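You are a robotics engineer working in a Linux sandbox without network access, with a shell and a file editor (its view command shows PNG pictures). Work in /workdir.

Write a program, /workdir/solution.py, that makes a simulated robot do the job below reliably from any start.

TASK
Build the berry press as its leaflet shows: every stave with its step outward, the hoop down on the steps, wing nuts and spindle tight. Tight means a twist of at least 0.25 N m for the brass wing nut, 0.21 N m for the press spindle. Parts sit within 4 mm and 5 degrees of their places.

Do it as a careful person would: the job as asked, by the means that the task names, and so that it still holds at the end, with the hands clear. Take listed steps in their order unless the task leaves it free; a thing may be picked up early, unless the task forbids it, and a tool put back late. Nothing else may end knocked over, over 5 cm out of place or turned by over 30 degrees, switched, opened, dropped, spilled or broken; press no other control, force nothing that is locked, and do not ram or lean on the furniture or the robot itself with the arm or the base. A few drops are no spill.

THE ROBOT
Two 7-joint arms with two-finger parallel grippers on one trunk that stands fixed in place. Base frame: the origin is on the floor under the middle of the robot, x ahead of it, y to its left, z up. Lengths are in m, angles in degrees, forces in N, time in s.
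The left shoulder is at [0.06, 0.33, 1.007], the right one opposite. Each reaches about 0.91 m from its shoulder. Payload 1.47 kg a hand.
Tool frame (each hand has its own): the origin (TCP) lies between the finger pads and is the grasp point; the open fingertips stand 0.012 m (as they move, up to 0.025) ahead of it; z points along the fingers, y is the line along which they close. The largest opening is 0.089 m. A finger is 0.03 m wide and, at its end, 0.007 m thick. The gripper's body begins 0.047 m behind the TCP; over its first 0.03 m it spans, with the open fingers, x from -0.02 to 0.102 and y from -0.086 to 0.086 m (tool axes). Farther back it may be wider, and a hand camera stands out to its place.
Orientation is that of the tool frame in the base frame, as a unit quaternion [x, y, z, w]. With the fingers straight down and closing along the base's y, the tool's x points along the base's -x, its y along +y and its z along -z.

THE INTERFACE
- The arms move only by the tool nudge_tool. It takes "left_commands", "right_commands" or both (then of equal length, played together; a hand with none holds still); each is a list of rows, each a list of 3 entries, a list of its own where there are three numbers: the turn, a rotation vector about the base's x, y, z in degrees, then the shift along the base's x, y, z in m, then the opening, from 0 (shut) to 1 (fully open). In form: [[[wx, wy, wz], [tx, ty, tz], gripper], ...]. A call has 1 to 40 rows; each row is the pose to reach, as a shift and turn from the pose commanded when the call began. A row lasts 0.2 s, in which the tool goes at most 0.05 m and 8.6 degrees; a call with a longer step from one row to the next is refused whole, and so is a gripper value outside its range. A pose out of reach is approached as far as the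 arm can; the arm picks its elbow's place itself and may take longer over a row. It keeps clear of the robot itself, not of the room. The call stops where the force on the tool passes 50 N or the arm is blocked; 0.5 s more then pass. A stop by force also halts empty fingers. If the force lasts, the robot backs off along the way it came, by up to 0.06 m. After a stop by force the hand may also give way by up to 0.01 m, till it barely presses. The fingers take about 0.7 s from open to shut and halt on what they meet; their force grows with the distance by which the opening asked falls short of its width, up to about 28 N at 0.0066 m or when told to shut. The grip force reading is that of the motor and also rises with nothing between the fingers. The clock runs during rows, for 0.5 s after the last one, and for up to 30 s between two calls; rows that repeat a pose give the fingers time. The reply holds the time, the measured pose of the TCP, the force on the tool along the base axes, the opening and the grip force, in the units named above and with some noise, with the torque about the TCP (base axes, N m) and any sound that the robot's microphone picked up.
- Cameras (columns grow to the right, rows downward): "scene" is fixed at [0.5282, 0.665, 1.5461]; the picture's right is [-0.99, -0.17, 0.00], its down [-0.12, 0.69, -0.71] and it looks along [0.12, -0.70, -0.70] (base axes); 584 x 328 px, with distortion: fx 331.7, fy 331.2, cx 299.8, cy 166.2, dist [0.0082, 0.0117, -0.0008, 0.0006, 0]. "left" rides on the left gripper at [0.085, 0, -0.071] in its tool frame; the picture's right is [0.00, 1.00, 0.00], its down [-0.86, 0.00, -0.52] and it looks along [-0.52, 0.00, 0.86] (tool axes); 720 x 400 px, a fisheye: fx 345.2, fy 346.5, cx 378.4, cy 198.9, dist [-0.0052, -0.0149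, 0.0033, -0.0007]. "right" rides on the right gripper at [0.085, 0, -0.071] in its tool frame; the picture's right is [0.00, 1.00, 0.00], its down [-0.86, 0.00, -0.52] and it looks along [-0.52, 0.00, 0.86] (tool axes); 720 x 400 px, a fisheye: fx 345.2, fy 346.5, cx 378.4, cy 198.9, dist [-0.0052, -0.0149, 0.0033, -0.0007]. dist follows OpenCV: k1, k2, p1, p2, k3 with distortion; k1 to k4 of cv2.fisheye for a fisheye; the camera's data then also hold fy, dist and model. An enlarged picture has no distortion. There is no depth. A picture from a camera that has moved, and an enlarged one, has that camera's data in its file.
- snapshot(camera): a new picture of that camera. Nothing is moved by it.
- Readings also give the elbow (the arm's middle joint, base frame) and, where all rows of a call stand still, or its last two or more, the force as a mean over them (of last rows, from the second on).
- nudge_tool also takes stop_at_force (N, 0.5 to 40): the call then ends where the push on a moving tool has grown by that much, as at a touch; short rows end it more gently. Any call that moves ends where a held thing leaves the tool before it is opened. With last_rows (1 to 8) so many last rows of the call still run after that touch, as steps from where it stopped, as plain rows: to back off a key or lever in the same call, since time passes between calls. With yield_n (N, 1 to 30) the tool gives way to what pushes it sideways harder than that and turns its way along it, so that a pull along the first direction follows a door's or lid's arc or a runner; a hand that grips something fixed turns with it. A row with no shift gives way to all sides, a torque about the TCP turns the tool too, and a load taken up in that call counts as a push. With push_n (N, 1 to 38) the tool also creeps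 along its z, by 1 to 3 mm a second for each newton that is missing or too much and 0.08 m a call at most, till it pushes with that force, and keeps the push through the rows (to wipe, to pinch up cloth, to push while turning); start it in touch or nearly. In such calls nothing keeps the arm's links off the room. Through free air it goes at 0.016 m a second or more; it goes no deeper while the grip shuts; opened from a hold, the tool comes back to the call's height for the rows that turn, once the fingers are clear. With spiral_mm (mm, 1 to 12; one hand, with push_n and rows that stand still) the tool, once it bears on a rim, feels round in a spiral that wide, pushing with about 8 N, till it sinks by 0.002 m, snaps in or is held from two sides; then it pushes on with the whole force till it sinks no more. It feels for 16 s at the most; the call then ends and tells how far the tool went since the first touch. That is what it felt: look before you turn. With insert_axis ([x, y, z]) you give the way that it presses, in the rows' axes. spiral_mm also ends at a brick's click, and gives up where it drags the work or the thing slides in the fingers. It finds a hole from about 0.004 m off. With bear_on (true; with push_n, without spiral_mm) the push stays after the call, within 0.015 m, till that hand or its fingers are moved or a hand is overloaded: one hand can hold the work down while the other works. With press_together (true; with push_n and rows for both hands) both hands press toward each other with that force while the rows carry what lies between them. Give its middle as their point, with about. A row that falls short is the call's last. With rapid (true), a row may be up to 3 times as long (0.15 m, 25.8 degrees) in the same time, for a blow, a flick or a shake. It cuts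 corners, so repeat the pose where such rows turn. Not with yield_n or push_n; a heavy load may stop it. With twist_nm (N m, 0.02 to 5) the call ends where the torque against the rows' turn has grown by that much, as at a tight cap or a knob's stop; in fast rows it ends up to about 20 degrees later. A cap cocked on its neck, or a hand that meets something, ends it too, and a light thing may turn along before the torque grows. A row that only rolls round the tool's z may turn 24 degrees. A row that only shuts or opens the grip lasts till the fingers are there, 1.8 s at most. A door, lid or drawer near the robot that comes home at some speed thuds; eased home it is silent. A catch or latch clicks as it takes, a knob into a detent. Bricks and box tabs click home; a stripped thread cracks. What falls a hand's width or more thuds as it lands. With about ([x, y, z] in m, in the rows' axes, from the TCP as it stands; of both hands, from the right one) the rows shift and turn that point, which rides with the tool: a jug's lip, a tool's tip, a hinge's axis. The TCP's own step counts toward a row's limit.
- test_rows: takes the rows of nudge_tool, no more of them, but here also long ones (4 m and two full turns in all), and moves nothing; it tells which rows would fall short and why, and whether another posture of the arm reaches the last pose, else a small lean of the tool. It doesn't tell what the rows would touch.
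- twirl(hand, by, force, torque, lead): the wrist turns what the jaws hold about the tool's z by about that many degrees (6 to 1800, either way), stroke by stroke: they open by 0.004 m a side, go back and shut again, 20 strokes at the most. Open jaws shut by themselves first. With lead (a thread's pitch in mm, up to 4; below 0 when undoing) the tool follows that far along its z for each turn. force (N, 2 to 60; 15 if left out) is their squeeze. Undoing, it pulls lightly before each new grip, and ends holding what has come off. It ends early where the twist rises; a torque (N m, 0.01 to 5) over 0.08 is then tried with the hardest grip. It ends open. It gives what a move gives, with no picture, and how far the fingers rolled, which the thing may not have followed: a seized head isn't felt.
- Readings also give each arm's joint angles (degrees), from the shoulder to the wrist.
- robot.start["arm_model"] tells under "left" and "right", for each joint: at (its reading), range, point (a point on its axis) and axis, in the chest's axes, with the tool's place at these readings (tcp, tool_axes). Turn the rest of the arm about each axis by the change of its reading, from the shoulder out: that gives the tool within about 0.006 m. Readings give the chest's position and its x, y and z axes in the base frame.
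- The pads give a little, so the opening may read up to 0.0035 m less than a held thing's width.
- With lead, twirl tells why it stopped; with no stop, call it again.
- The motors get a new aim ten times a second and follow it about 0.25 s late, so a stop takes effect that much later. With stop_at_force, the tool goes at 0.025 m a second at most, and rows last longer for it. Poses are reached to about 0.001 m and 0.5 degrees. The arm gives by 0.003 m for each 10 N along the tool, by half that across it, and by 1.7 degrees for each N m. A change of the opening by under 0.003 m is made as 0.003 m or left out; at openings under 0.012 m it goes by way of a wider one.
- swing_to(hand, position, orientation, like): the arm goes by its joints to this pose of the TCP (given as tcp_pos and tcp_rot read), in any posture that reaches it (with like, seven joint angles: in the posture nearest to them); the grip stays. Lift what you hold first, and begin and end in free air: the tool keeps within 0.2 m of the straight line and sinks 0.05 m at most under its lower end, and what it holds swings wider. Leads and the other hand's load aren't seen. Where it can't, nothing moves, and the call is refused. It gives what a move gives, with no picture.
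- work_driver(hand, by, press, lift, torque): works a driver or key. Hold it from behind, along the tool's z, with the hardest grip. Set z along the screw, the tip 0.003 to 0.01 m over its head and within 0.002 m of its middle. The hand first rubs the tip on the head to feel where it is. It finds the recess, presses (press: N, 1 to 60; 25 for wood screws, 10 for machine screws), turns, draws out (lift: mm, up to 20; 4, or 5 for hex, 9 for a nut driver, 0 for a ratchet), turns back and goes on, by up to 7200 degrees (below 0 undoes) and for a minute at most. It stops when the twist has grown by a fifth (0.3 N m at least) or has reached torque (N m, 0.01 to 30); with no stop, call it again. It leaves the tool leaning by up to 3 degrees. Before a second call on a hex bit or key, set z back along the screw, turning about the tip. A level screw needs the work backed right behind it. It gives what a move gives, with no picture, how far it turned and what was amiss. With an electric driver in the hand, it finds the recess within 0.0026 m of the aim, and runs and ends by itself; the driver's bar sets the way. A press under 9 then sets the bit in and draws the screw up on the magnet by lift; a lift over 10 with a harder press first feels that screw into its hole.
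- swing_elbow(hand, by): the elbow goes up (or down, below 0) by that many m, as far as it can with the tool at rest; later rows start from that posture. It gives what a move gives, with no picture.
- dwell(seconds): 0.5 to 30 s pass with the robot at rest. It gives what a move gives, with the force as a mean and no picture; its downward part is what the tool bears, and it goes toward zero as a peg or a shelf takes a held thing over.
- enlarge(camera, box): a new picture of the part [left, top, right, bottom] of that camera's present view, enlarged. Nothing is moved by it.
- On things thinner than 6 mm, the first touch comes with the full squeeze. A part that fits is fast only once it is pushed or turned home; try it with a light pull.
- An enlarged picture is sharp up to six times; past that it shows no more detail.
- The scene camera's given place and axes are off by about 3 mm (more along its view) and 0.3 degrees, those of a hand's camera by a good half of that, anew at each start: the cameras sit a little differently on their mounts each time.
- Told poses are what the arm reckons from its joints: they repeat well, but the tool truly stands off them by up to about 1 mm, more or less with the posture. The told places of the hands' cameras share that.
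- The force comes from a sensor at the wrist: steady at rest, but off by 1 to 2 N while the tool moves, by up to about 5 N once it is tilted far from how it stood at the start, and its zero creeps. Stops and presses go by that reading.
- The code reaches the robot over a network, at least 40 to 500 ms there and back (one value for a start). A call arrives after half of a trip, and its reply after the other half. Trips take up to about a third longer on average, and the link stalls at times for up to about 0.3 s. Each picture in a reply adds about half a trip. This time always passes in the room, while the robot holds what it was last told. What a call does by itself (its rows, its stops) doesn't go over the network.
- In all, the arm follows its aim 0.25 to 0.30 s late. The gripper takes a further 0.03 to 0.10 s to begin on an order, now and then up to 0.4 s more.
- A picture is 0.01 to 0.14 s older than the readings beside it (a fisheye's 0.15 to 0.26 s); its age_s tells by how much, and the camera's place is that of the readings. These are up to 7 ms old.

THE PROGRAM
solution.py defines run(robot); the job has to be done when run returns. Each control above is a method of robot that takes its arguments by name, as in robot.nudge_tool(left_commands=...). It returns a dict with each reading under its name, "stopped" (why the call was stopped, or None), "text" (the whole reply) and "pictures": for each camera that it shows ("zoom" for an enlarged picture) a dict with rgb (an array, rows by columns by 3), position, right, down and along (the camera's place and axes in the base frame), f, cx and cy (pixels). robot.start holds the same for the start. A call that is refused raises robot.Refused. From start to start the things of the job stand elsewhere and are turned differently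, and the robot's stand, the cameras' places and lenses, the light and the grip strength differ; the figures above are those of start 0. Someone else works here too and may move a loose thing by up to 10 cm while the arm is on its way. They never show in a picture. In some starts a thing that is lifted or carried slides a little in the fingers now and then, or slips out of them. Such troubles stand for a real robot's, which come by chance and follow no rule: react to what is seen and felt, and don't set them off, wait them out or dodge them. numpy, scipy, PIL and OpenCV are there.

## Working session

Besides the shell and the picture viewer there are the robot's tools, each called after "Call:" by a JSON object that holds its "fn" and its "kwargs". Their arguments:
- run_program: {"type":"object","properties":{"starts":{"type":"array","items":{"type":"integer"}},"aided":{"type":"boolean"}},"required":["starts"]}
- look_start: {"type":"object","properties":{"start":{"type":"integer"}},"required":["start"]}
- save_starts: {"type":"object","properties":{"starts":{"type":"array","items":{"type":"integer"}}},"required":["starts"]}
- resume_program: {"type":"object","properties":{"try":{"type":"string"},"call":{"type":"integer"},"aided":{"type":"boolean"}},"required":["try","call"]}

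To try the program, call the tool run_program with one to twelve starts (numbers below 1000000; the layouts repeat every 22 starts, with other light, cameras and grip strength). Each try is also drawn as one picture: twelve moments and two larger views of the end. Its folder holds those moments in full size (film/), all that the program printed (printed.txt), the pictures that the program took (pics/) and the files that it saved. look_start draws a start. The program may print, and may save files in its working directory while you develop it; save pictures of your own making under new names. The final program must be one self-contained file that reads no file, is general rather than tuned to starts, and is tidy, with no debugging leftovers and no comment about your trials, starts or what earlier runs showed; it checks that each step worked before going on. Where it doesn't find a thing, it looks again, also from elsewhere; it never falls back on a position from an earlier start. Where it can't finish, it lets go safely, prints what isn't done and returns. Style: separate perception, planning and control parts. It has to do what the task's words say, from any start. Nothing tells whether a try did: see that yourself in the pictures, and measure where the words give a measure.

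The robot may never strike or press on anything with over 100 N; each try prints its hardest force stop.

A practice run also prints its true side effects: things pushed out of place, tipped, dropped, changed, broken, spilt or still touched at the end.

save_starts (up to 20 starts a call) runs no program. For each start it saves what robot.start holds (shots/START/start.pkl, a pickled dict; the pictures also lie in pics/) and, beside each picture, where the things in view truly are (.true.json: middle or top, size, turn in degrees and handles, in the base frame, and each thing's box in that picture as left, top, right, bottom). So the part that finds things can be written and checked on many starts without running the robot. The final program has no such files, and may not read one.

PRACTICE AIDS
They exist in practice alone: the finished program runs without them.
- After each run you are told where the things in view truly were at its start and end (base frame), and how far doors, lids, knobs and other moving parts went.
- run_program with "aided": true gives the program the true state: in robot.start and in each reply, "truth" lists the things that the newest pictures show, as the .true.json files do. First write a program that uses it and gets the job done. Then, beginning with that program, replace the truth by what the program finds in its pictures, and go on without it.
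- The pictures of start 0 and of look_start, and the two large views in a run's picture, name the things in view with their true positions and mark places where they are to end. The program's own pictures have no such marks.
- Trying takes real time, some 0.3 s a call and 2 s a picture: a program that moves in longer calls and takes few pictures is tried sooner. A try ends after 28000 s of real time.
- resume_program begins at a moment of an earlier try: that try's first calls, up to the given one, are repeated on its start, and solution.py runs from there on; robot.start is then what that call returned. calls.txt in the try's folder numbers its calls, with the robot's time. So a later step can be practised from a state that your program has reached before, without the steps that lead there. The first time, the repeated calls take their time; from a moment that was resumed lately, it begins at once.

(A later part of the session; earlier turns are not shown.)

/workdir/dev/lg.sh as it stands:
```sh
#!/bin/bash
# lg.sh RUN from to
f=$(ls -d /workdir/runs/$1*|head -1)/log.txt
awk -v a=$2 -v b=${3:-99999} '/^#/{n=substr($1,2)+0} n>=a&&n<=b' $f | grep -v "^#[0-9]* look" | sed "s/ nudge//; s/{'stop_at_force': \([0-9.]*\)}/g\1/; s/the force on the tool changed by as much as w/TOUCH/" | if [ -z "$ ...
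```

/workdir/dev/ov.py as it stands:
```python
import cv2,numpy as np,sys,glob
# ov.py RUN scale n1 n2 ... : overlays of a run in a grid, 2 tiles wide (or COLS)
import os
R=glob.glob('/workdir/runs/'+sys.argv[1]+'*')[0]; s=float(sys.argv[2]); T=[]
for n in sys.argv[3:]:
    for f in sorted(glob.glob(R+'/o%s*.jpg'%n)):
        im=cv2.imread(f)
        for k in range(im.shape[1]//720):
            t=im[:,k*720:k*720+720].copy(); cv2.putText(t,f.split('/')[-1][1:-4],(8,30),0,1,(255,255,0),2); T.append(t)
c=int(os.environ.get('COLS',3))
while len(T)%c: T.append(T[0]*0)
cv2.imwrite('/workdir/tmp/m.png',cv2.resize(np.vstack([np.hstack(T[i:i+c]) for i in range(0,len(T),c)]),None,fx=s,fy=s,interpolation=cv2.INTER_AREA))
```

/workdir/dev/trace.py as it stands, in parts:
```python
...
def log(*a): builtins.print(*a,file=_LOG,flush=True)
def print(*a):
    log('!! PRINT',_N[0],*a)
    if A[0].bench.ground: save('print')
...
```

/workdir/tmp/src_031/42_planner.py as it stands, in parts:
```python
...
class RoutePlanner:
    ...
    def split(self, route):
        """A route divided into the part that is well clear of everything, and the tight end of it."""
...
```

```bash
cd /workdir && dev/lg.sh 032_start176 20 34 | cut -c1-170; echo; dev/lg.sh 032_start176 410 500 | grep -v "^#.* [lr] [0-9]*  (.*w88" | cut -c1-170
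```

```text
#20 t34 r 9  (499.7 -419.9 1060.0 y-12.9 t38.3) F 0.4 -0.6 0.1 w88.7 j7 -40  
== SAVE 20 survey real 219 cpu 44
FOUND [('pan', '(765.6 -16.1 739.9 y-93.0 t0.1)', 0.81), ('hoop', '(771.6 245.4 738.5 y-2.9 t0.0)', 0.74), ('plate', '(738.6 -238.7 740.0 y5.8 t0.0)', 0.66), ('beam'
#21 t70 l 23  (565.3 34.2 827.4 y-73.1 t0.0) F 0.1 -0.1 0.5 w60.1 j7 -41  
    refit beam (565.6 33.4 740.1 y107.1 t0.0) moved 0.3 -0.1 0.9 rot 0.0 0.0 0.1 score 0.94  TRUTH d -0.4 -0.6 0.1 dyaw 0.1 tilt 0
#23 t72 l 2  (565.9 33.2 829.0 y-73.1 t0.2) F 0.2 -0.1 0.2 w45.9 j7 -41  
#24 t75 l 14 g7 (566.1 33.4 785.4 y-73.1 t0.1) F -0.2 -0.1 0.8 w45.9 j7 -41  TOUCH
#25 t77 l 2  (566.1 33.4 785.4 y-73.1 t0.0) F -0.2 -0.1 0.6 w45.9 j7 -41  
#26 t78 l 2  (565.5 32.6 785.5 y-73.1 t0.2) F 0.2 0.0 0.2 w45.9 j7 -41  
#27 t81 l 13 g10 (565.4 33.5 845.1 y-73.1 t0.2) F 0.2 -0.1 -0.3 w45.9 j7 -41  
!! PRINT 27 Setback: the fingers did not get round the beam.
#28 t87 l 22  (454.5 -26.6 1049.9 y0.1 t44.3) F 0.5 -3.9 -0.9 w88.7 j7 82  
#30 t90 l 10  (561.0 103.6 1051.9 y-0.0 t37.3) F 0.2 -3.4 -0.9 w88.7 j7 51  
    TRACK beam * (552.0 -10.8 739.9 y106.8 t0.0) moved -13.3 -44.4 0.8 like 0.86 TRUTH d -0.0 -0.8 -0.1 dyaw -0.2 tilt 0
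#32 t101 l 21  (551.4 -11.1 828.0 y-73.2 t0.1) F 0.2 -0.2 0.1 w60.1 j7 -37  
    refit beam (552.2 -10.8 740.1 y106.9 t0.0) moved 0.2 0.1 0.2 rot 0.0 0.0 0.1 score 0.94  TRUTH d 0.2 -0.8 0.1 dyaw -0.1 tilt 0
#34 t102 l 2  (552.2 -10.5 828.5 y-73.2 t0.1) F 0.0 -0.2 0.1 w45.9 j7 -37  

    register pan (599.1 -45.9 739.8 y-56.2 t0.0) moved -0.4 0.1 0.0 rot 0.0 0.0 -0.0 score 0.93  TRUTH d -0.8 -0.2 0.3 dyaw -0.2 tilt 0
    align pan moved 0.4 -0.7 0.3 rot -0.03 0.06 0.03 score 0.83
    seated wing nut (536.8 47.5 890.9 y-134.6 t0.1) moved 0.0 0.1 -7.4 rot -0.2 0.1 161.3 score 0.89 0.94 0.84 
== SAVE 411 tighten wing nut 1 real 1360 cpu 97
#412 t996 r 27  (510.2 -407.2 857.3 y-109.2 t37.7) F 0.2 0.1 1.3 w60.1 j7 49  
#414 t999 r 7  (575.8 -431.0 827.8 y-109.3 t37.6) F 0.3 0.3 1.1 w60.1 j7 48  
    refit wing nut (583.4 -409.8 749.9 y-19.2 t90.0) moved 0.1 -0.8 -0.0 rot 0.0 0.0 0.5 score 0.96 0.84 0.89 
#416 t1003 r 2  (575.5 -431.7 827.6 y-108.6 t37.6) F 0.2 0.0 0.9 w56.7 j7 47  
#417 t1007 r 14 g7 (575.7 -431.7 767.6 y-108.6 t37.6) F 0.2 -0.1 1.1 w56.7 j7 41  
#418 t1009 r 2  (575.6 -432.2 769.0 y-108.8 t37.5) F 0.8 -0.9 3.7 w18.3 j7 42  
#419 t1010 r 2  (575.0 -432.1 768.7 y-108.9 t37.6) F -1.6 0.3 4.7 w22.9 j7 42  
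#420 t1012 r 2  (574.8 -432.0 768.7 y-109.0 t37.5) F 0.0 0.0 0.9 w57.7 j7 42  
#421 t1016 r 13 g10 (575.8 -431.5 827.8 y-108.9 t37.5) F 0.1 0.1 0.8 w57.7 j7 48  
!! PRINT 421 Setback: the fingers did not get round the wing nut.
    TRACK wing nut * (581.2 -395.2 749.9 y-52.5 t90.0) moved -7.4 17.7 -0.0 like 0.84 
#427 t1044 r 30  (521.4 -352.6 857.8 y-142.1 t29.9) F 0.3 0.2 0.9 w59.5 j7 87  
#429 t1047 r 7  (565.0 -408.0 828.2 y-141.7 t30.1) F 0.4 0.0 1.1 w59.5 j7 77  
    refit wing nut (580.7 -395.5 749.9 y-52.6 t90.0) moved -0.6 -0.2 -0.0 rot -0.0 0.0 -0.1 score 0.96 0.88 0.94 
#431 t1051 r 2  (564.9 -408.0 828.4 y-141.7 t30.1) F 0.5 0.1 1.1 w59.5 j7 77  
#432 t1054 r 14 g7 (564.8 -408.0 768.5 y-141.8 t30.1) F 0.4 0.0 0.8 w59.5 j7 64  
#433 t1057 r 2  (565.2 -409.0 771.0 y-142.1 t30.1) F 0.8 -1.0 5.3 w18.9 j7 64 e 1.1 -0.8 2.7 
#434 t1058 r 2  (564.9 -408.9 771.0 y-142.1 t30.1) F 0.4 0.2 0.6 w23.6 j7 64  
#435 t1060 r 2  (564.9 -408.9 771.0 y-142.1 t30.1) F 0.3 0.1 0.9 w57.7 j7 64  
#436 t1064 r 13 g10 (563.3 -407.0 828.4 y-142.3 t30.0) F 0.3 0.2 0.7 w57.7 j7 77 e -1.3 1.4 -2.6 
!! PRINT 436 Setback: the fingers did not get round the wing nut.
    TRACK wing nut * (577.9 -402.5 740.9 y104.5 t0.0) moved 5.8 -0.2 2.5 like 0.68 
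#441 t1090 r 15  (578.0 -402.4 834.6 y14.7 t0.1) F 0.0 0.4 0.5 w59.5 j7 -37  
    refit wing nut (577.6 -403.5 740.9 y113.5 t0.0) moved -0.2 -1.0 -0.0 rot 0.0 0.0 9.0 score 0.61  
!! PRINT 442 Setback: the wing nut is not where it was.
    TRACK wing nut * (577.8 -402.1 741.2 y104.9 t0.1) moved -0.1 0.4 0.3 like 0.71 
#447 t1113 r 34  (577.8 -401.7 835.3 y-164.9 t0.4) F -0.1 0.5 0.7 w59.5 j7 142  
    refit wing nut (579.2 -402.3 741.2 y98.6 t0.1) moved 1.4 -0.2 0.0 rot -0.0 -0.0 -6.3 score 0.58  
!! PRINT 448 Setback: the wing nut is not where it was.
    TRACK wing nut * (577.6 -401.8 741.4 y101.9 t0.1) moved -0.2 0.3 0.2 like 0.69 
#453 t1136 r 15  (577.6 -402.1 835.0 y12.3 t0.4) F 0.1 0.2 0.6 w59.5 j7 10  
    refit wing nut (578.1 -402.9 741.3 y114.7 t0.1) moved 0.5 -1.2 -0.0 rot 0.0 0.0 12.9 score 0.60  
!! PRINT 454 Setback: the wing nut is not where it was.
    TRACK wing nut * (577.6 -401.9 740.8 y101.2 t0.1) moved -0.0 -0.1 -0.6 like 0.69 
#459 t1160 r 34  (577.6 -402.0 835.1 y-168.6 t0.2) F -0.2 0.5 0.7 w59.5 j7 136  
    refit wing nut (578.6 -402.6 740.8 y90.2 t0.1) moved 1.0 -0.8 -0.0 rot -0.0 -0.0 -11.1 score 0.58  
!! PRINT 460 Setback: the wing nut is not where it was.
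    TRACK wing nut * (577.8 -401.7 740.7 y100.7 t0.1) moved 0.2 0.2 -0.0 like 0.71 
#465 t1184 r 15  (577.5 -401.5 835.2 y-8.6 t0.3) F 0.0 0.2 0.8 w59.5 j7 36  
    refit wing nut (577.5 -402.6 740.8 y111.8 t0.1) moved -0.3 -1.0 0.0 rot 0.0 0.0 11.0 score 0.60  
!! PRINT 466 Setback: the wing nut is not where it was.
    TRACK wing nut * (577.8 -401.6 740.9 y104.4 t0.1) moved 0.1 0.1 0.2 like 0.69 
#471 t1204 r 15  (578.0 -401.5 834.8 y14.5 t0.1) F 0.2 0.4 0.5 w59.5 j7 15  
    refit wing nut (577.7 -402.7 740.9 y116.1 t0.1) moved -0.1 -1.1 -0.0 rot 0.0 0.0 11.7 score 0.59  
!! PRINT 472 Setback: the wing nut is not where it was.
    TRACK wing nut * (577.9 -401.6 740.5 y100.1 t0.1) moved 0.0 -0.0 -0.4 like 0.69 
#477 t1228 r 27  (577.8 -404.0 1052.0 y-162.9 t1.3) F 0.1 0.4 0.3 w59.5 j7 168  
#478 t1230 r 8  (577.8 -401.7 834.7 y-169.4 t0.2) F 0.1 0.3 0.7 w59.5 j7 175  TANGLED 137 -24 -142 114 -20 48 175 
#479 t1233 r 10 g15 (577.9 -401.9 865.3 y-169.1 t0.6) F 0.0 0.3 0.4 w59.5 j7 173  TANGLED 135 -22 -140 112 -17 52 173 
#480 t1235 swing r 0  (638.7 -403.5 997.3 y-136.1 t20.9) F 0.2 0.0 0.5 w59.5 j7 139  
#481 t1237 swing r 0  (666.7 -400.8 1129.7 y-100.5 t39.1) F 0.2 -0.2 0.5 w59.5 j7 101  
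#482 t1238 swing r 0  (680.1 -380.2 1229.6 y-77.3 t53.0) F 0.6 -0.3 0.7 w59.5 j7 68  
#483 t1240 swing r 0  (697.0 -349.6 1281.9 y-55.8 t62.9) F 0.6 -0.4 0.7 w59.5 j7 34  
#484 t1242 swing r 0  (721.3 -330.0 1303.9 y-0.0 t69.9) F 0.8 -0.3 0.6 w59.5 j7 -0  
#485 t1244 swing r 0  (617.5 -329.6 1152.5 y-0.2 t15.3) F 0.2 0.2 0.7 w59.5 j7 0  
#486 t1253 r 37  (577.4 -402.6 835.0 y-169.7 t0.2) F 0.0 0.5 0.7 w59.5 j7 157  
    refit wing nut (578.9 -402.2 740.5 y92.4 t0.1) moved 1.0 -0.6 -0.0 rot -0.0 -0.0 -7.7 score 0.57  
!! PRINT 487 Setback: the wing nut is not where it was.
    TRACK wing nut * (577.7 -401.8 740.2 y100.4 t0.1) moved -0.2 -0.2 -0.3 like 0.68 
#493 t1281 r 22  (582.8 -433.4 831.2 y-79.5 t0.4) F 0.0 0.3 0.8 w59.5 j7 50  
    refit wing nut (577.2 -402.1 740.2 y103.8 t0.1) moved -0.4 -0.2 -0.0 rot 0.0 -0.0 3.4 score 0.65  
#495 t1283 r 2  (585.5 -432.6 832.6 y-75.8 t0.3) F 0.0 0.3 0.7 w18.3 j7 47  
#496 t1286 r 14 g7 (585.2 -433.1 772.1 y-75.9 t0.3) F 0.1 0.3 0.7 w18.3 j7 43  
#497 t1288 r 2  (585.1 -433.0 772.2 y-75.9 t0.3) F 0.0 0.3 0.5 w4.0 j7 43  
#498 t1290 r 6  (585.7 -432.8 812.1 y-75.9 t0.3) F 0.1 0.5 0.1 w4.0 j7 46  
#499 t1294 r 16  (687.2 -157.4 968.1 y-36.0 t0.4) F 0.1 0.3 0.3 w4.0 j7 41  
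    register pan (598.5 -45.4 740.0 y-56.1 t0.0) moved -0.5 0.5 0.2 rot 0.0 0.0 0.1 score 0.88  TRUTH d -1.4 0.3 0.5 dyaw -0.1 tilt 0
```

```bash
cd /workdir && dev/lg.sh 032_start176 499 530 | grep -v "^#.* [lr] [0-9]*  (.*w88\|register\|align" | cut -c1-150 | head -30; COLS=4 python dev/ov.py 032_start176 0.55 415 430 442 494 && echo ok
```

```text
#499 t1294 r 16  (687.2 -157.4 968.1 y-36.0 t0.4) F 0.1 0.3 0.3 w4.0 j7 41  
    held wing nut (657.7 -136.2 939.3 y-36.0 t21.8) moved -0.4 -0.4 2.2 rot 13.2 17.0 -0.1 score 0.82 0.97 0.78 
#502 t1299 r 9  (679.9 -152.0 975.6 y-35.7 t21.2) F 0.3 0.1 0.2 w4.0 j7 52  
    held wing nut (660.6 -139.1 935.6 y-36.0 t0.2) moved 0.0 -0.0 0.1 rot -0.4 -0.5 -0.0 score 0.73 0.99 0.69 
#505 t1304 r 2  (680.0 -151.7 975.6 y-35.6 t20.7) F 0.4 0.2 0.1 w4.0 j7 52  
#506 t1307 r 12 g5 (680.5 -152.2 938.9 y-35.7 t20.7) F 0.4 0.0 0.9 w4.0 j7 51  TOUCH
#507 t1308 r 2  (680.6 -152.2 938.9 y-35.7 t20.7) F 0.2 0.1 0.6 w18.0 j7 51  
#508 t1312 r 13 g10 (663.5 -138.9 994.9 y-35.6 t20.7) F 0.3 0.1 0.5 w18.0 j7 53  
    seated wing nut (661.4 -138.8 898.8 y-36.3 t0.1) moved 0.3 0.2 -0.3 rot -0.4 -0.1 -0.3 score 0.82 0.94 0.70 
== SAVE 510 install wing nut 2 real 1665 cpu 183
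#511 t1316 r 8  (660.9 -138.8 976.9 y-36.0 t0.1) F 0.0 0.3 0.7 w56.1 j7 43  
    seated wing nut (661.2 -138.6 898.7 y143.7 t0.1) moved -0.0 -0.0 -0.2 rot 0.3 -0.1 -180.0 score 0.81 0.98 0.67 
#514 t1319 r 2  (660.8 -138.3 950.5 y-36.0 t0.1) F 0.1 0.2 0.6 w56.1 j7 43  
#515 t1320 r 2  (661.2 -138.3 950.9 y-36.0 t0.1) F 0.1 0.2 0.6 w56.1 j7 43  
#516 t1323 r 7 g7 (661.6 -138.4 927.3 y-36.0 t0.1) F 0.0 0.0 0.8 w56.1 j7 42  
#517 t1325 r 9  (661.5 -138.3 930.9 y143.9 t0.3) F 0.3 0.6 0.6 w56.1 j7 -127  
#518 t1326 r 2  (661.8 -138.4 927.7 y143.6 t0.3) F 0.2 0.3 0.6 w56.1 j7 -127  
#519 t1328 r 2  (661.8 -138.4 927.7 y143.6 t0.3) F 0.2 0.4 0.6 w20.1 j7 -127  
#520 t1334 r 14 {'push_n': 4, 'twist_nm': 0.15} (661.7 -138.8 926.5 y-168.2 t0.2) F -0.2 1.0 4.3 w20.1 j7 168  
#521 t1336 r 2  (661.4 -138.4 925.1 y-167.6 t0.2) F 0.1 0.3 0.4 w56.1 j7 168  
#522 t1340 r 17  (660.9 -138.9 929.4 y-167.7 t0.3) F -0.5 0.6 0.9 w56.1 j7 -170  
#523 t1341 r 2  (661.1 -138.6 925.3 y-167.7 t0.3) F 0.0 0.2 0.8 w56.1 j7 -170  
#524 t1344 r 2  (660.9 -138.4 925.3 y-167.7 t0.3) F 0.5 -0.3 0.7 w20.1 j7 -170  
#525 t1349 r 16 {'push_n': 4, 'twist_nm': 0.15} (661.2 -138.8 924.0 y-163.3 t0.3) F -3.7 -1.4 4.2 w20.1 j7 166  
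#526 t1352 r 2  (660.9 -138.8 923.1 y-163.4 t0.3) F 0.0 0.4 0.5 w56.1 j7 167  
#527 t1356 r 17  (660.9 -137.8 924.7 y-163.2 t0.4) F -0.3 0.3 0.9 w56.1 j7 -172 e -0.3 1.0 -3.3 
#528 t1358 r 2  (661.8 -139.2 925.2 y-163.3 t0.5) F -0.1 0.2 0.8 w56.1 j7 -172  
#529 t1359 r 2  (661.5 -138.6 925.1 y-163.3 t0.6) F -0.4 2.0 0.6 w20.1 j7 -172  
#530 t1364 r 16 {'push_n': 4, 'twist_nm': 0.15} (661.1 -139.2 923.3 y-160.9 t0.3) F -5.6 1.2 4.2 w18.3 j7 166  
ok
```

View /workdir/tmp/m.png

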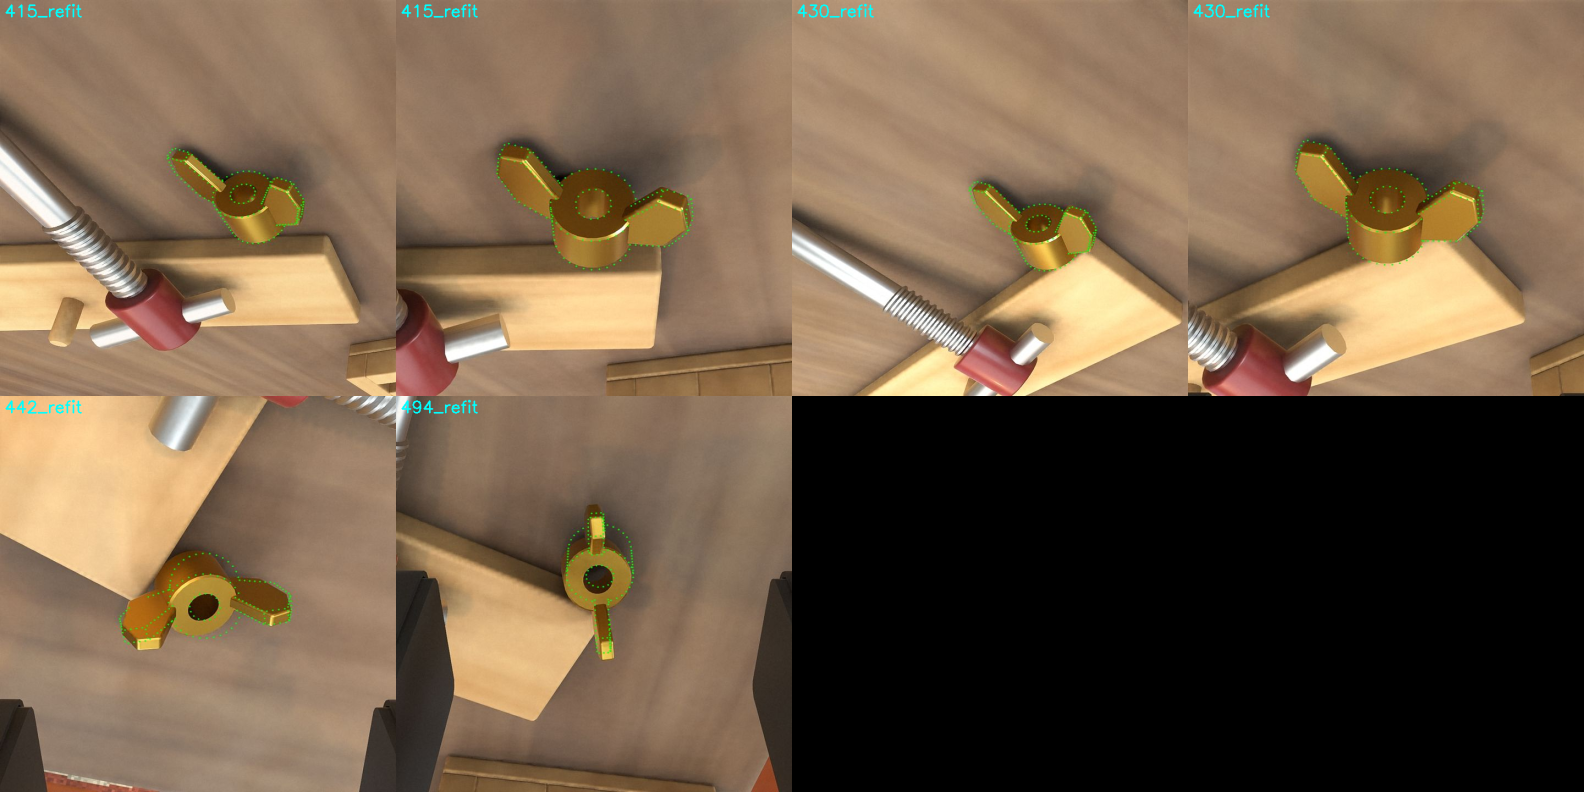

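```bash
cd /workdir && cat > dev/nutgrips.py <<'EOF'
import glob,re,sys,collections
C=collections.defaultdict(list)
for d in sorted(sum((glob.glob('runs/%s*'%p) for p in sys.argv[2:]),[])):
    try: L=open(d+'/log.txt').read().split('\n')
    except: continue
    for i,l in enumerate(L):
        m=re.match(r'    refit %s \(.* t([\d.]+)\)'%sys.argv[1],l)
        if not m: continue
        nx=[x for x in L[i+1:i+14] if not x.startswith('   TEXT')]
        k=next((k for k,x in enumerate(nx[:4]) if "'stop_at_force': 7" in x),None)
        if k is None or any('PRINT' in x for x in nx[:k]): continue
        w=lambda x:float(re.search(r' w([-\d.]+) j7',x)[1])
        tilt=float(re.search(r' t([\d.]+)\)',nx[k])[1])
        out=next((x.split('Setback: ')[1][:28] for x in nx[:k+6] if 'Setback' in x),'ok')
        C[round(w(nx[k])),round(float(m[1])/30)*30].append((d[5:8]+'_'+d[14:],round(tilt),w(nx[k+1]),out))
for k in sorted(C):
    v=C[k]; print('opening',k[0],'part tilt',k[1],len(v),'ok',sum(x[3]=='ok' for x in v),[x for x in v if x[3]!='ok'][:6], [x[:3] for x in v if x[3]=='ok'][:5] if k[1] else '')
EOF
python dev/nutgrips.py "wing nut" 023 025 026 027 028 030 031 032 | cut -c1-420
```

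```text
opening 18 part tilt 0 1 ok 1 [] 
opening 27 part tilt 0 1 ok 1 [] 
opening 34 part tilt 0 91 ok 88 [('030_145', 0, 20.0, 'the wing nut slipped out of '), ('031_171', 8, 20.1, 'the wing nut slipped out of '), ('032_180', 8, 20.1, 'the wing nut slipped out of ')] 
opening 34 part tilt 60 1 ok 1 [] [('023_88', 40, 19.9)]
opening 35 part tilt 0 4 ok 4 [] 
opening 57 part tilt 0 3 ok 3 [] 
opening 57 part tilt 90 3 ok 0 [('023_88', 38, 18.7, 'the fingers did not get roun'), ('027_132', 38, 18.4, 'the fingers did not get roun'), ('032_176', 38, 18.3, 'the fingers did not get roun')] []
opening 58 part tilt 90 1 ok 0 [('023_88', 37, 5.3, 'the fingers did not get roun')] []
opening 59 part tilt 0 2 ok 1 [('031_170', 15, 45.5, 'the wing nut slipped out of ')] 
opening 60 part tilt 0 20 ok 18 [('028_112', 8, 45.9, 'the wing nut slipped out of '), ('032_177', 1, 59.6, 'the fingers did not get roun')] 
opening 60 part tilt 30 1 ok 1 [] [('027_154', 24, 46.1)]
opening 60 part tilt 60 1 ok 1 [] [('023_103', 53, 45.9)]
opening 60 part tilt 90 4 ok 0 [('023_88', 38, 19.2, 'the fingers did not get roun'), ('027_132', 15, 18.4, 'the fingers did not get roun'), ('027_154', 38, 18.9, 'the fingers did not get roun'), ('032_176', 30, 18.9, 'the fingers did not get roun')] []
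```

```bash
cd /workdir && dev/lg.sh 032_start184 308 440 | grep -v "^#.* [lr] [0-9]*  (.*w88\|register\|align\|^#.* [lr] 2  (" | cut -c1-140
```

```text
    seated plate (601.4 53.4 755.9 y-29.1 t0.7) moved -0.3 0.1 -12.6 rot -0.4 -0.6 -0.8 score 0.85 0.85 0.89 TRUTH d -0.7 0.7 -0.3 dyaw -0.0
== SAVE 308 install plate real 956 cpu 104
#309 t658 r 16  (703.8 -274.4 898.0 y10.4 t15.2) F -0.4 0.6 -0.3 w60.3 j7 -6  
    refit tube (707.8 -273.5 750.6 y10.6 t0.0) moved -0.2 -0.0 0.1 rot -0.1 -0.0 -0.1 score 0.94  
#312 t662 r 14 g7 (703.9 -274.3 838.1 y10.4 t15.2) F -0.2 0.5 0.0 w32.6 j7 -6  
#314 t666 r 6  (703.6 -273.9 877.7 y10.4 t15.2) F -0.7 0.4 -0.5 w16.6 j7 -6  
#315 t668 r 20  (635.0 -98.2 1038.1 y19.1 t14.8) F -0.3 0.6 -0.8 w0.0 j7 6  the held thing left the tool; the commanded p
   TEXT heard: thud
!! PRINT 315 Setback: the tube slipped out of the fingers.
    TRACK tube * (659.7 -108.2 762.1 y129.1 t89.1) moved -9.1 197.1 -39.7 like 0.59 
#320 t683 r 13  (758.2 -270.7 898.0 y3.8 t15.1) F -0.5 0.3 -0.4 w59.9 j7 2  
    refit tube (763.0 -270.8 750.8 y3.6 t0.1) moved 0.5 0.2 -0.0 rot -0.1 0.0 -0.2 score 0.90  
#323 t687 r 14 g7 (758.2 -271.4 838.0 y3.8 t15.0) F -0.2 0.5 -0.1 w31.8 j7 2  
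#325 t690 r 6  (758.8 -271.3 878.3 y3.8 t15.0) F -0.7 0.2 -1.8 w18.1 j7 2  
#326 t695 r 20  (541.6 146.5 1023.1 y61.0 t14.9) F -0.6 0.5 -1.4 w18.1 j7 -13  
    held tube (543.2 148.6 935.9 y61.0 t0.8) moved -0.2 -0.6 0.2 rot -0.7 0.2 0.0 score 0.77 0.88 0.67 
#330 t707 r 39 g5 (542.7 146.3 874.7 y61.0 t15.7) F -0.5 0.5 -1.9 w18.1 j7 -12  
#332 t712 r 13 g10 (542.5 145.5 935.2 y61.0 t15.7) F -0.5 0.3 -0.7 w32.6 j7 -13  
    seated tube (544.5 149.7 767.6 y60.8 t0.1) moved -0.1 0.2 -19.9 rot 0.0 0.1 -0.3 score 0.91 0.97 0.85 
== SAVE 334 install tube 1 real 1028 cpu 116
#335 t719 r 16  (719.1 -150.9 863.9 y35.9 t36.8) F -0.9 1.3 -0.4 w60.3 j7 -51  
#337 t722 r 10  (675.6 -96.6 835.0 y35.9 t36.8) F -1.0 1.0 -0.3 w60.3 j7 -46  
    refit tube (662.1 -112.0 748.8 y128.7 t90.0) moved 2.6 -4.1 -12.4 rot 20.8 15.6 -0.6 score 0.87 0.91 0.84 
!! PRINT 338 Setback: the tube needs another grasp.
#339 t728 r 9  (724.3 -151.7 858.0 y38.6 t14.9) F -0.3 0.7 -0.6 w60.3 j7 -28  
#341 t731 r 11  (680.8 -96.8 828.6 y38.6 t14.9) F -0.4 0.4 -0.5 w60.3 j7 -21  
    refit tube (662.5 -111.5 748.8 y128.9 t90.0) moved 0.4 0.6 -0.0 rot -0.0 0.0 0.1 score 0.94 0.94 0.82 
#344 t736 r 14 g7 (681.4 -96.9 767.5 y38.6 t14.9) F -0.3 0.8 -0.1 w32.6 j7 -22  
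#346 t739 r 6  (681.1 -96.9 808.4 y38.6 t14.9) F -0.6 0.5 -2.0 w16.6 j7 -21  
#347 t746 r 30  (660.0 -61.7 1012.4 y-89.2 t75.1) F -1.8 1.7 -2.6 w16.6 j7 61  
    held tube (660.3 -45.3 935.2 y-89.9 t3.5) moved 0.3 0.3 -0.2 rot -3.5 -0.3 -0.6 score 0.82 0.95 0.74 
#351 t752 r 39 g5 (661.0 -63.2 987.5 y-88.7 t78.5) F -1.4 2.2 -1.1 w16.3 j7 57  TOUCH
#352 t764 r 3 {'push_n': 8, 'spiral_mm': 4} (661.0 -62.7 907.0 y-92.5 t78.1) F -1.1 2.0 -2.4 w16.3 j7 51  
   TEXT the right tool went since the first touch: [0.0002, 0.0005, -0.0805]
#353 t768 r 15  (661.1 -63.0 1012.3 y-92.5 t78.1) F -1.8 1.9 -2.6 w16.3 j7 61  
    held tube (659.2 -45.5 936.1 y-88.5 t1.8) moved -0.3 -1.9 -0.0 rot -1.2 0.1 0.1 score 0.78 0.90 0.72 
#357 t774 r 39 g5 (660.5 -61.9 986.8 y-88.7 t79.9) F -2.0 1.9 -1.1 w16.3 j7 56  TOUCH
#358 t784 r 3 {'push_n': 8, 'spiral_mm': 4} (659.8 -63.1 906.1 y-89.1 t78.3) F -2.1 1.6 -2.7 w16.6 j7 50  
   TEXT the right tool went since the first touch: [-0.0009, -0.0012, -0.0803]
#359 t787 r 15  (659.2 -62.9 1012.1 y-89.1 t78.3) F -2.1 1.5 -2.9 w16.6 j7 60  
    held tube (658.9 -46.7 933.3 y-89.4 t2.6) moved -0.2 -0.6 -2.7 rot -1.2 -0.4 -0.2 score 0.79 0.86 0.75 
#363 t793 r 38 g5 (661.0 -62.0 988.5 y-91.0 t81.2) F -1.7 1.8 -1.3 w16.6 j7 56  TOUCH
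#364 t805 r 3 {'push_n': 8, 'spiral_mm': 4} (661.4 -63.2 908.4 y-91.9 t79.7) F -2.3 2.0 -2.5 w16.3 j7 51  
   TEXT the right tool went since the first touch: [0.0005, -0.0009, -0.0801]
#365 t808 r 15  (661.4 -63.2 1013.7 y-91.9 t79.7) F -2.3 1.7 -2.7 w16.3 j7 60  
#366 t810 r 6  (660.2 -61.1 1014.5 y-92.3 t80.7) F -2.2 1.8 -2.6 w16.3 j7 60  
    held tube (659.0 -43.1 936.9 y-89.0 t2.1) moved 0.0 0.2 0.4 rot -1.8 0.0 0.2 score 0.80 0.95 0.72 
#370 t816 r 39 g5 (660.5 -62.1 987.7 y-94.0 t82.5) F -1.7 2.1 -1.0 w16.6 j7 56  TOUCH
#371 t828 r 3 {'push_n': 8, 'spiral_mm': 4} (661.0 -63.1 907.6 y-93.5 t81.4) F -2.5 1.8 -2.7 w16.3 j7 50  
   TEXT the right tool went since the first touch: [0.0004, -0.001, -0.0803]
#372 t831 r 15  (661.1 -63.1 1013.5 y-92.7 t81.4) F -2.1 1.6 -2.4 w16.3 j7 59  
!! PRINT 372 Setback: tube 2 did not go in.
#373 t838 r 29  (694.5 -194.6 794.6 y9.7 t7.1) F -0.7 -0.1 -1.3 w16.3 j7 5  
    held tube (770.0 -181.9 772.7 y29.9 t89.7) moved -0.3 0.0 -0.7 rot -0.0 0.1 -0.0 score 0.99  
#376 t842 r 11 g4 (694.0 -193.8 769.8 y9.7 t7.8) F -0.9 0.3 -1.7 w16.6 j7 6  TOUCH
#378 t847 r 14 g10 (686.1 -194.5 829.5 y9.8 t7.2) F -0.8 0.2 -0.4 w32.6 j7 5  
    TRACK tube * (770.1 -181.8 748.8 y7.1 t90.0) moved 0.3 -0.2 0.4 like 0.82 
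#383 t861 r 11  (749.8 -256.0 859.2 y9.7 t22.2) F -0.8 1.0 -0.1 w59.6 j7 -6  
#385 t863 r 7  (738.6 -187.0 828.7 y9.6 t22.2) F -0.9 0.7 -0.1 w59.6 j7 3  
    refit tube (769.3 -180.6 745.0 y-127.7 t89.5) moved -0.8 1.3 -4.2 rot 0.5 -0.4 -0.0 score 0.98 0.97 0.99 
!! PRINT 386 Setback: the tube needs another grasp.
#387 t870 r 10  (713.1 -261.2 857.4 y9.7 t7.5) F -0.4 -0.4 -0.5 w59.6 j7 -4  
#389 t872 r 7  (701.6 -192.6 827.3 y9.6 t7.6) F -0.4 -0.2 -0.3 w59.6 j7 2  
    refit tube (769.7 -181.6 748.8 y99.8 t90.0) moved 0.4 -1.2 4.2 rot -30.1 -4.7 0.1 score 0.97 0.83 0.89 
!! PRINT 390 Setback: the tube needs another grasp.
#391 t878 r 9  (710.3 -262.4 859.4 y9.8 t14.7) F -0.9 0.4 -0.2 w59.6 j7 -6  
#393 t880 r 7  (698.0 -193.2 829.3 y9.8 t14.5) F -0.8 0.4 0.2 w59.6 j7 3  
    refit tube (769.4 -181.6 748.8 y99.6 t90.0) moved -0.3 0.1 0.0 rot 0.0 -0.0 -0.1 score 0.91 0.98 0.84 
#396 t886 r 14 g7 (698.4 -194.0 769.4 y9.8 t14.7) F -0.6 0.4 0.0 w31.4 j7 3  
#398 t889 r 6  (697.8 -194.0 810.0 y9.8 t14.5) F -0.5 0.3 -1.7 w16.3 j7 3  
#399 t891 r 30  (696.1 -187.8 1023.6 y2.8 t16.0) F -0.6 0.5 -0.1 w0.0 j7 7  the held thing left the tool; the commanded p
   TEXT heard: thud
!! PRINT 399 Setback: the tube slipped out of the fingers.
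    TRACK tube * (656.3 -168.3 748.8 y98.2 t90.0) moved -13.7 29.0 0.0 like 0.69 
#404 t908 r 11  (734.4 -228.2 859.5 y8.3 t22.7) F -1.0 0.7 -0.2 w59.6 j7 0  
#406 t910 r 7  (724.3 -158.7 828.9 y8.3 t22.7) F -0.9 0.8 -0.1 w59.6 j7 9  
    refit tube (653.4 -164.0 748.8 y97.8 t90.0) moved -2.9 4.0 -0.0 rot -29.7 -4.1 -0.4 score 0.92 0.87 0.88 
!! PRINT 407 Setback: the tube needs another grasp.
#408 t919 r 19  (499.9 -419.8 1060.3 y-13.1 t38.2) F -1.1 1.8 -0.1 w59.6 j7 -33  
#409 t924 l 21  (665.2 -91.6 928.9 y7.5 t44.9) F 0.3 1.0 -0.2 w59.9 j7 90  
#411 t926 l 9  (673.9 -161.8 829.6 y7.4 t44.9) F 0.4 0.5 -0.2 w59.9 j7 92  
    refit tube (654.0 -164.4 741.5 y97.6 t89.9) moved 0.6 -0.4 -7.2 rot -0.0 -0.1 0.1 score 0.92 1.00 0.86 
!! PRINT 412 Setback: the tube needs another grasp.
#413 t953 l 26  (499.6 419.9 1060.4 y12.9 t38.0) F 0.3 0.6 -0.2 w59.9 j7 -34  
#414 t958 r 18  (695.9 -171.5 840.5 y-30.0 t0.2) F -0.4 -0.1 -0.3 w59.6 j7 43  
#416 t960 r 7  (731.2 -110.8 811.5 y-30.0 t0.2) F -0.5 -0.1 -0.2 w59.6 j7 47  
    refit tube (653.3 -164.0 746.9 y98.5 t89.7) moved -0.7 0.5 5.0 rot 0.5 0.5 0.1 score 0.92 0.90 0.93 
#420 t967 r 13 g5 (731.2 -110.9 765.6 y-30.0 t0.3) F -0.3 -0.1 -0.2 w0.0 j7 47  
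#421 t970 r 9 g5 (711.9 -144.8 766.2 y-30.1 t0.3) F -0.2 0.3 -0.1 w0.0 j7 45  
#422 t971 r 5  (711.4 -144.6 801.0 y-30.0 t0.2) F -0.4 0.0 -0.2 w0.0 j7 45  
    TRACK tube * (653.2 -175.0 748.9 y93.4 t90.0) moved 19.8 18.9 2.3 like 0.63 
#427 t994 r 28  (680.0 -244.8 1055.4 y169.3 t16.2) F -0.9 0.7 0.1 w59.9 j7 -160  
#428 t996 r 9  (681.4 -243.3 858.0 y-176.7 t15.0) F -0.5 0.6 -0.1 w59.9 j7 -172  
#430 t998 r 7  (676.8 -173.7 828.4 y-176.7 t15.0) F -0.7 0.6 -0.1 w59.9 j7 -162  
    refit tube (652.6 -171.3 748.8 y93.5 t90.0) moved -0.6 3.7 -0.0 rot -29.9 -1.8 0.0 score 0.91 0.90 0.85 
!! PRINT 431 Setback: the tube needs another grasp.
#432 t1005 r 7  (726.0 -236.8 859.6 y-176.4 t22.5) F -0.3 0.8 0.0 w59.9 j7 -167  
#434 t1007 r 7  (721.2 -166.8 828.9 y-176.5 t22.4) F -0.6 0.9 0.0 w59.9 j7 -157  
    refit tube (653.3 -171.4 748.8 y93.5 t90.0) moved 0.8 -0.0 -0.0 rot 0.0 -0.0 0.0 score 0.94 0.90 0.75 
#437 t1013 r 14 g7 (722.2 -166.8 769.4 y-176.5 t22.4) F -0.7 0.6 0.1 w31.8 j7 -154  
#439 t1016 r 6  (722.3 -167.1 809.2 y-176.4 t22.5) F -0.6 0.6 -1.5 w16.6 j7 -157  
#440 t1022 r 25  (661.1 -62.9 968.2 y91.1 t67.6) F -2.0 1.3 -2.3 w16.6 j7 -116  
```

```bash
cd /workdir && python - <<'EOF'
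import glob,re
for d in sorted(glob.glob('runs/02[5-8]*')+glob.glob('runs/03*')):
    L=open(d+'/log.txt').read().split('\n'); kind=''
    for i,l in enumerate(L):
        m=re.match(r'    held (\D+) \(',l)
        if m: kind=m[1]
        if 'spiral' in l:
            st=l.split(' j7 ')[1].split(' ',1)[1].strip()[:40]
            t=re.search(r'\[(.*?)\]',L[i+1]) if 'TEXT' in L[i+1] else None
            nxt=next((x[:70] for x in L[i+1:i+16] if 'PRINT' in x or 'SAVE' in x or 'spiral' in x),'')
            print(d[5:8],d[14:],kind[:5],[round(float(x)*1000) for x in t[1].split(',')] if t else None,'|',st[-28:],'|','OK' if 'SAVE' in nxt else 'again' if 'spiral' in nxt else nxt[14:50])
EOF
```

```text
025 84 wing  [-1, 0, -10] | bears again, or is held from | OK
025 84 spind [0, -6, -11] | bears again, or is held from | OK
025 86 stave [2, -3, -21] | bears again, or is held from | OK
025 87 wing  [1, 3, -4] | bears again, or is held from | OK
027 125 tube None |  | OK
027 132 beam [0, 0, -20] | bears again, or is held from | OK
027 89 stave [-1, -1, -1] |  | OK
027 89 spind [-9, -8, 0] |  | etback: the spindle slipped out of t
027 91 stave [-6, 0, -13] | bears again, or is held from | again
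027 91 stave [2, 1, -8] | bears again, or is held from | OK
028 111 tube [-1, 0, 0] | bears again, or is held from | OK
028 115 stave [-1, -1, -1] |  | OK
028 116 stave [-1, 0, -1] |  | OK
028 116 beam [2, 1, -39] | bears again, or is held from | OK
028 118 spind [-2, -6, -6] | bears again, or is held from | again
028 118 spind [-3, -1, -8] | bears again, or is held from | etback: spindle is not seen in its p
028 119 tube [-1, 0, 0] | bears again, or is held from | OK
028 120 stave [-3, 2, 0] | bears again, or is held from | OK
028 120 wing  [0, 0, -2] | bears again, or is held from | OK
030 133 wing  [0, 0, -1] | bears again, or is held from | OK
030 134 tube None |  | 
030 137 stave [-2, -2, -1] |  | 
030 137 stave [-7, -1, -5] | bears again, or is held from | again
030 137 stave [-1, 4, -8] | bears again, or is held from | again
030 137 stave [-4, 0, -7] | bears again, or is held from | again
030 137 stave [-6, 0, -12] | bears again, or is held from | OK
030 137 wing  [0, 0, -1] | bears again, or is held from | OK
030 137 wing  [-1, 0, -10] | bears again, or is held from | OK
030 138 stave [-3, 1, 0] | bears again, or is held from | OK
030 145 stave [-6, 2, -15] | bears again, or is held from | again
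030 145 stave [-1, 0, -7] | bears again, or is held from | OK
030 145 wing  [0, 0, 0] | bears again, or is held from | OK
030 145 wing  [-1, 0, -10] | bears again, or is held from | OK
030 146 stave [1, -3, -6] |  | 
031 156 stave [-6, -1, -12] | bears again, or is held from | again
031 156 stave [1, 1, -5] | bears again, or is held from | OK
031 156 tube [-1, 0, 0] | bears again, or is held from | OK
031 156 spind [0, -3, 0] |  | OK
031 163 beam [0, 0, -1] |  | OK
031 171 stave [0, 0, -1] |  | OK
031 172 wing  [-2, 1, -10] | bears again, or is held from | OK
031 173 tube [0, 0, 0] | bears again, or is held from | OK
032 179 stave [-3, 0, -21] | bears again, or is held from | OK
032 181 beam [-1, 1, -3] |  | OK
032 182 beam [0, 0, -39] | bears again, or is held from | OK
032 184 stave [-2, -1, -1] |  | OK
032 184 tube [0, 0, -80] |  | again
032 184 tube [-1, -1, -80] |  | again
032 184 tube [0, -1, -80] |  | again
032 184 tube [0, -1, -80] |  | etback: tube 2 did not go in.
032 186 tube [-1, 0, 0] | bears again, or is held from | OK
```

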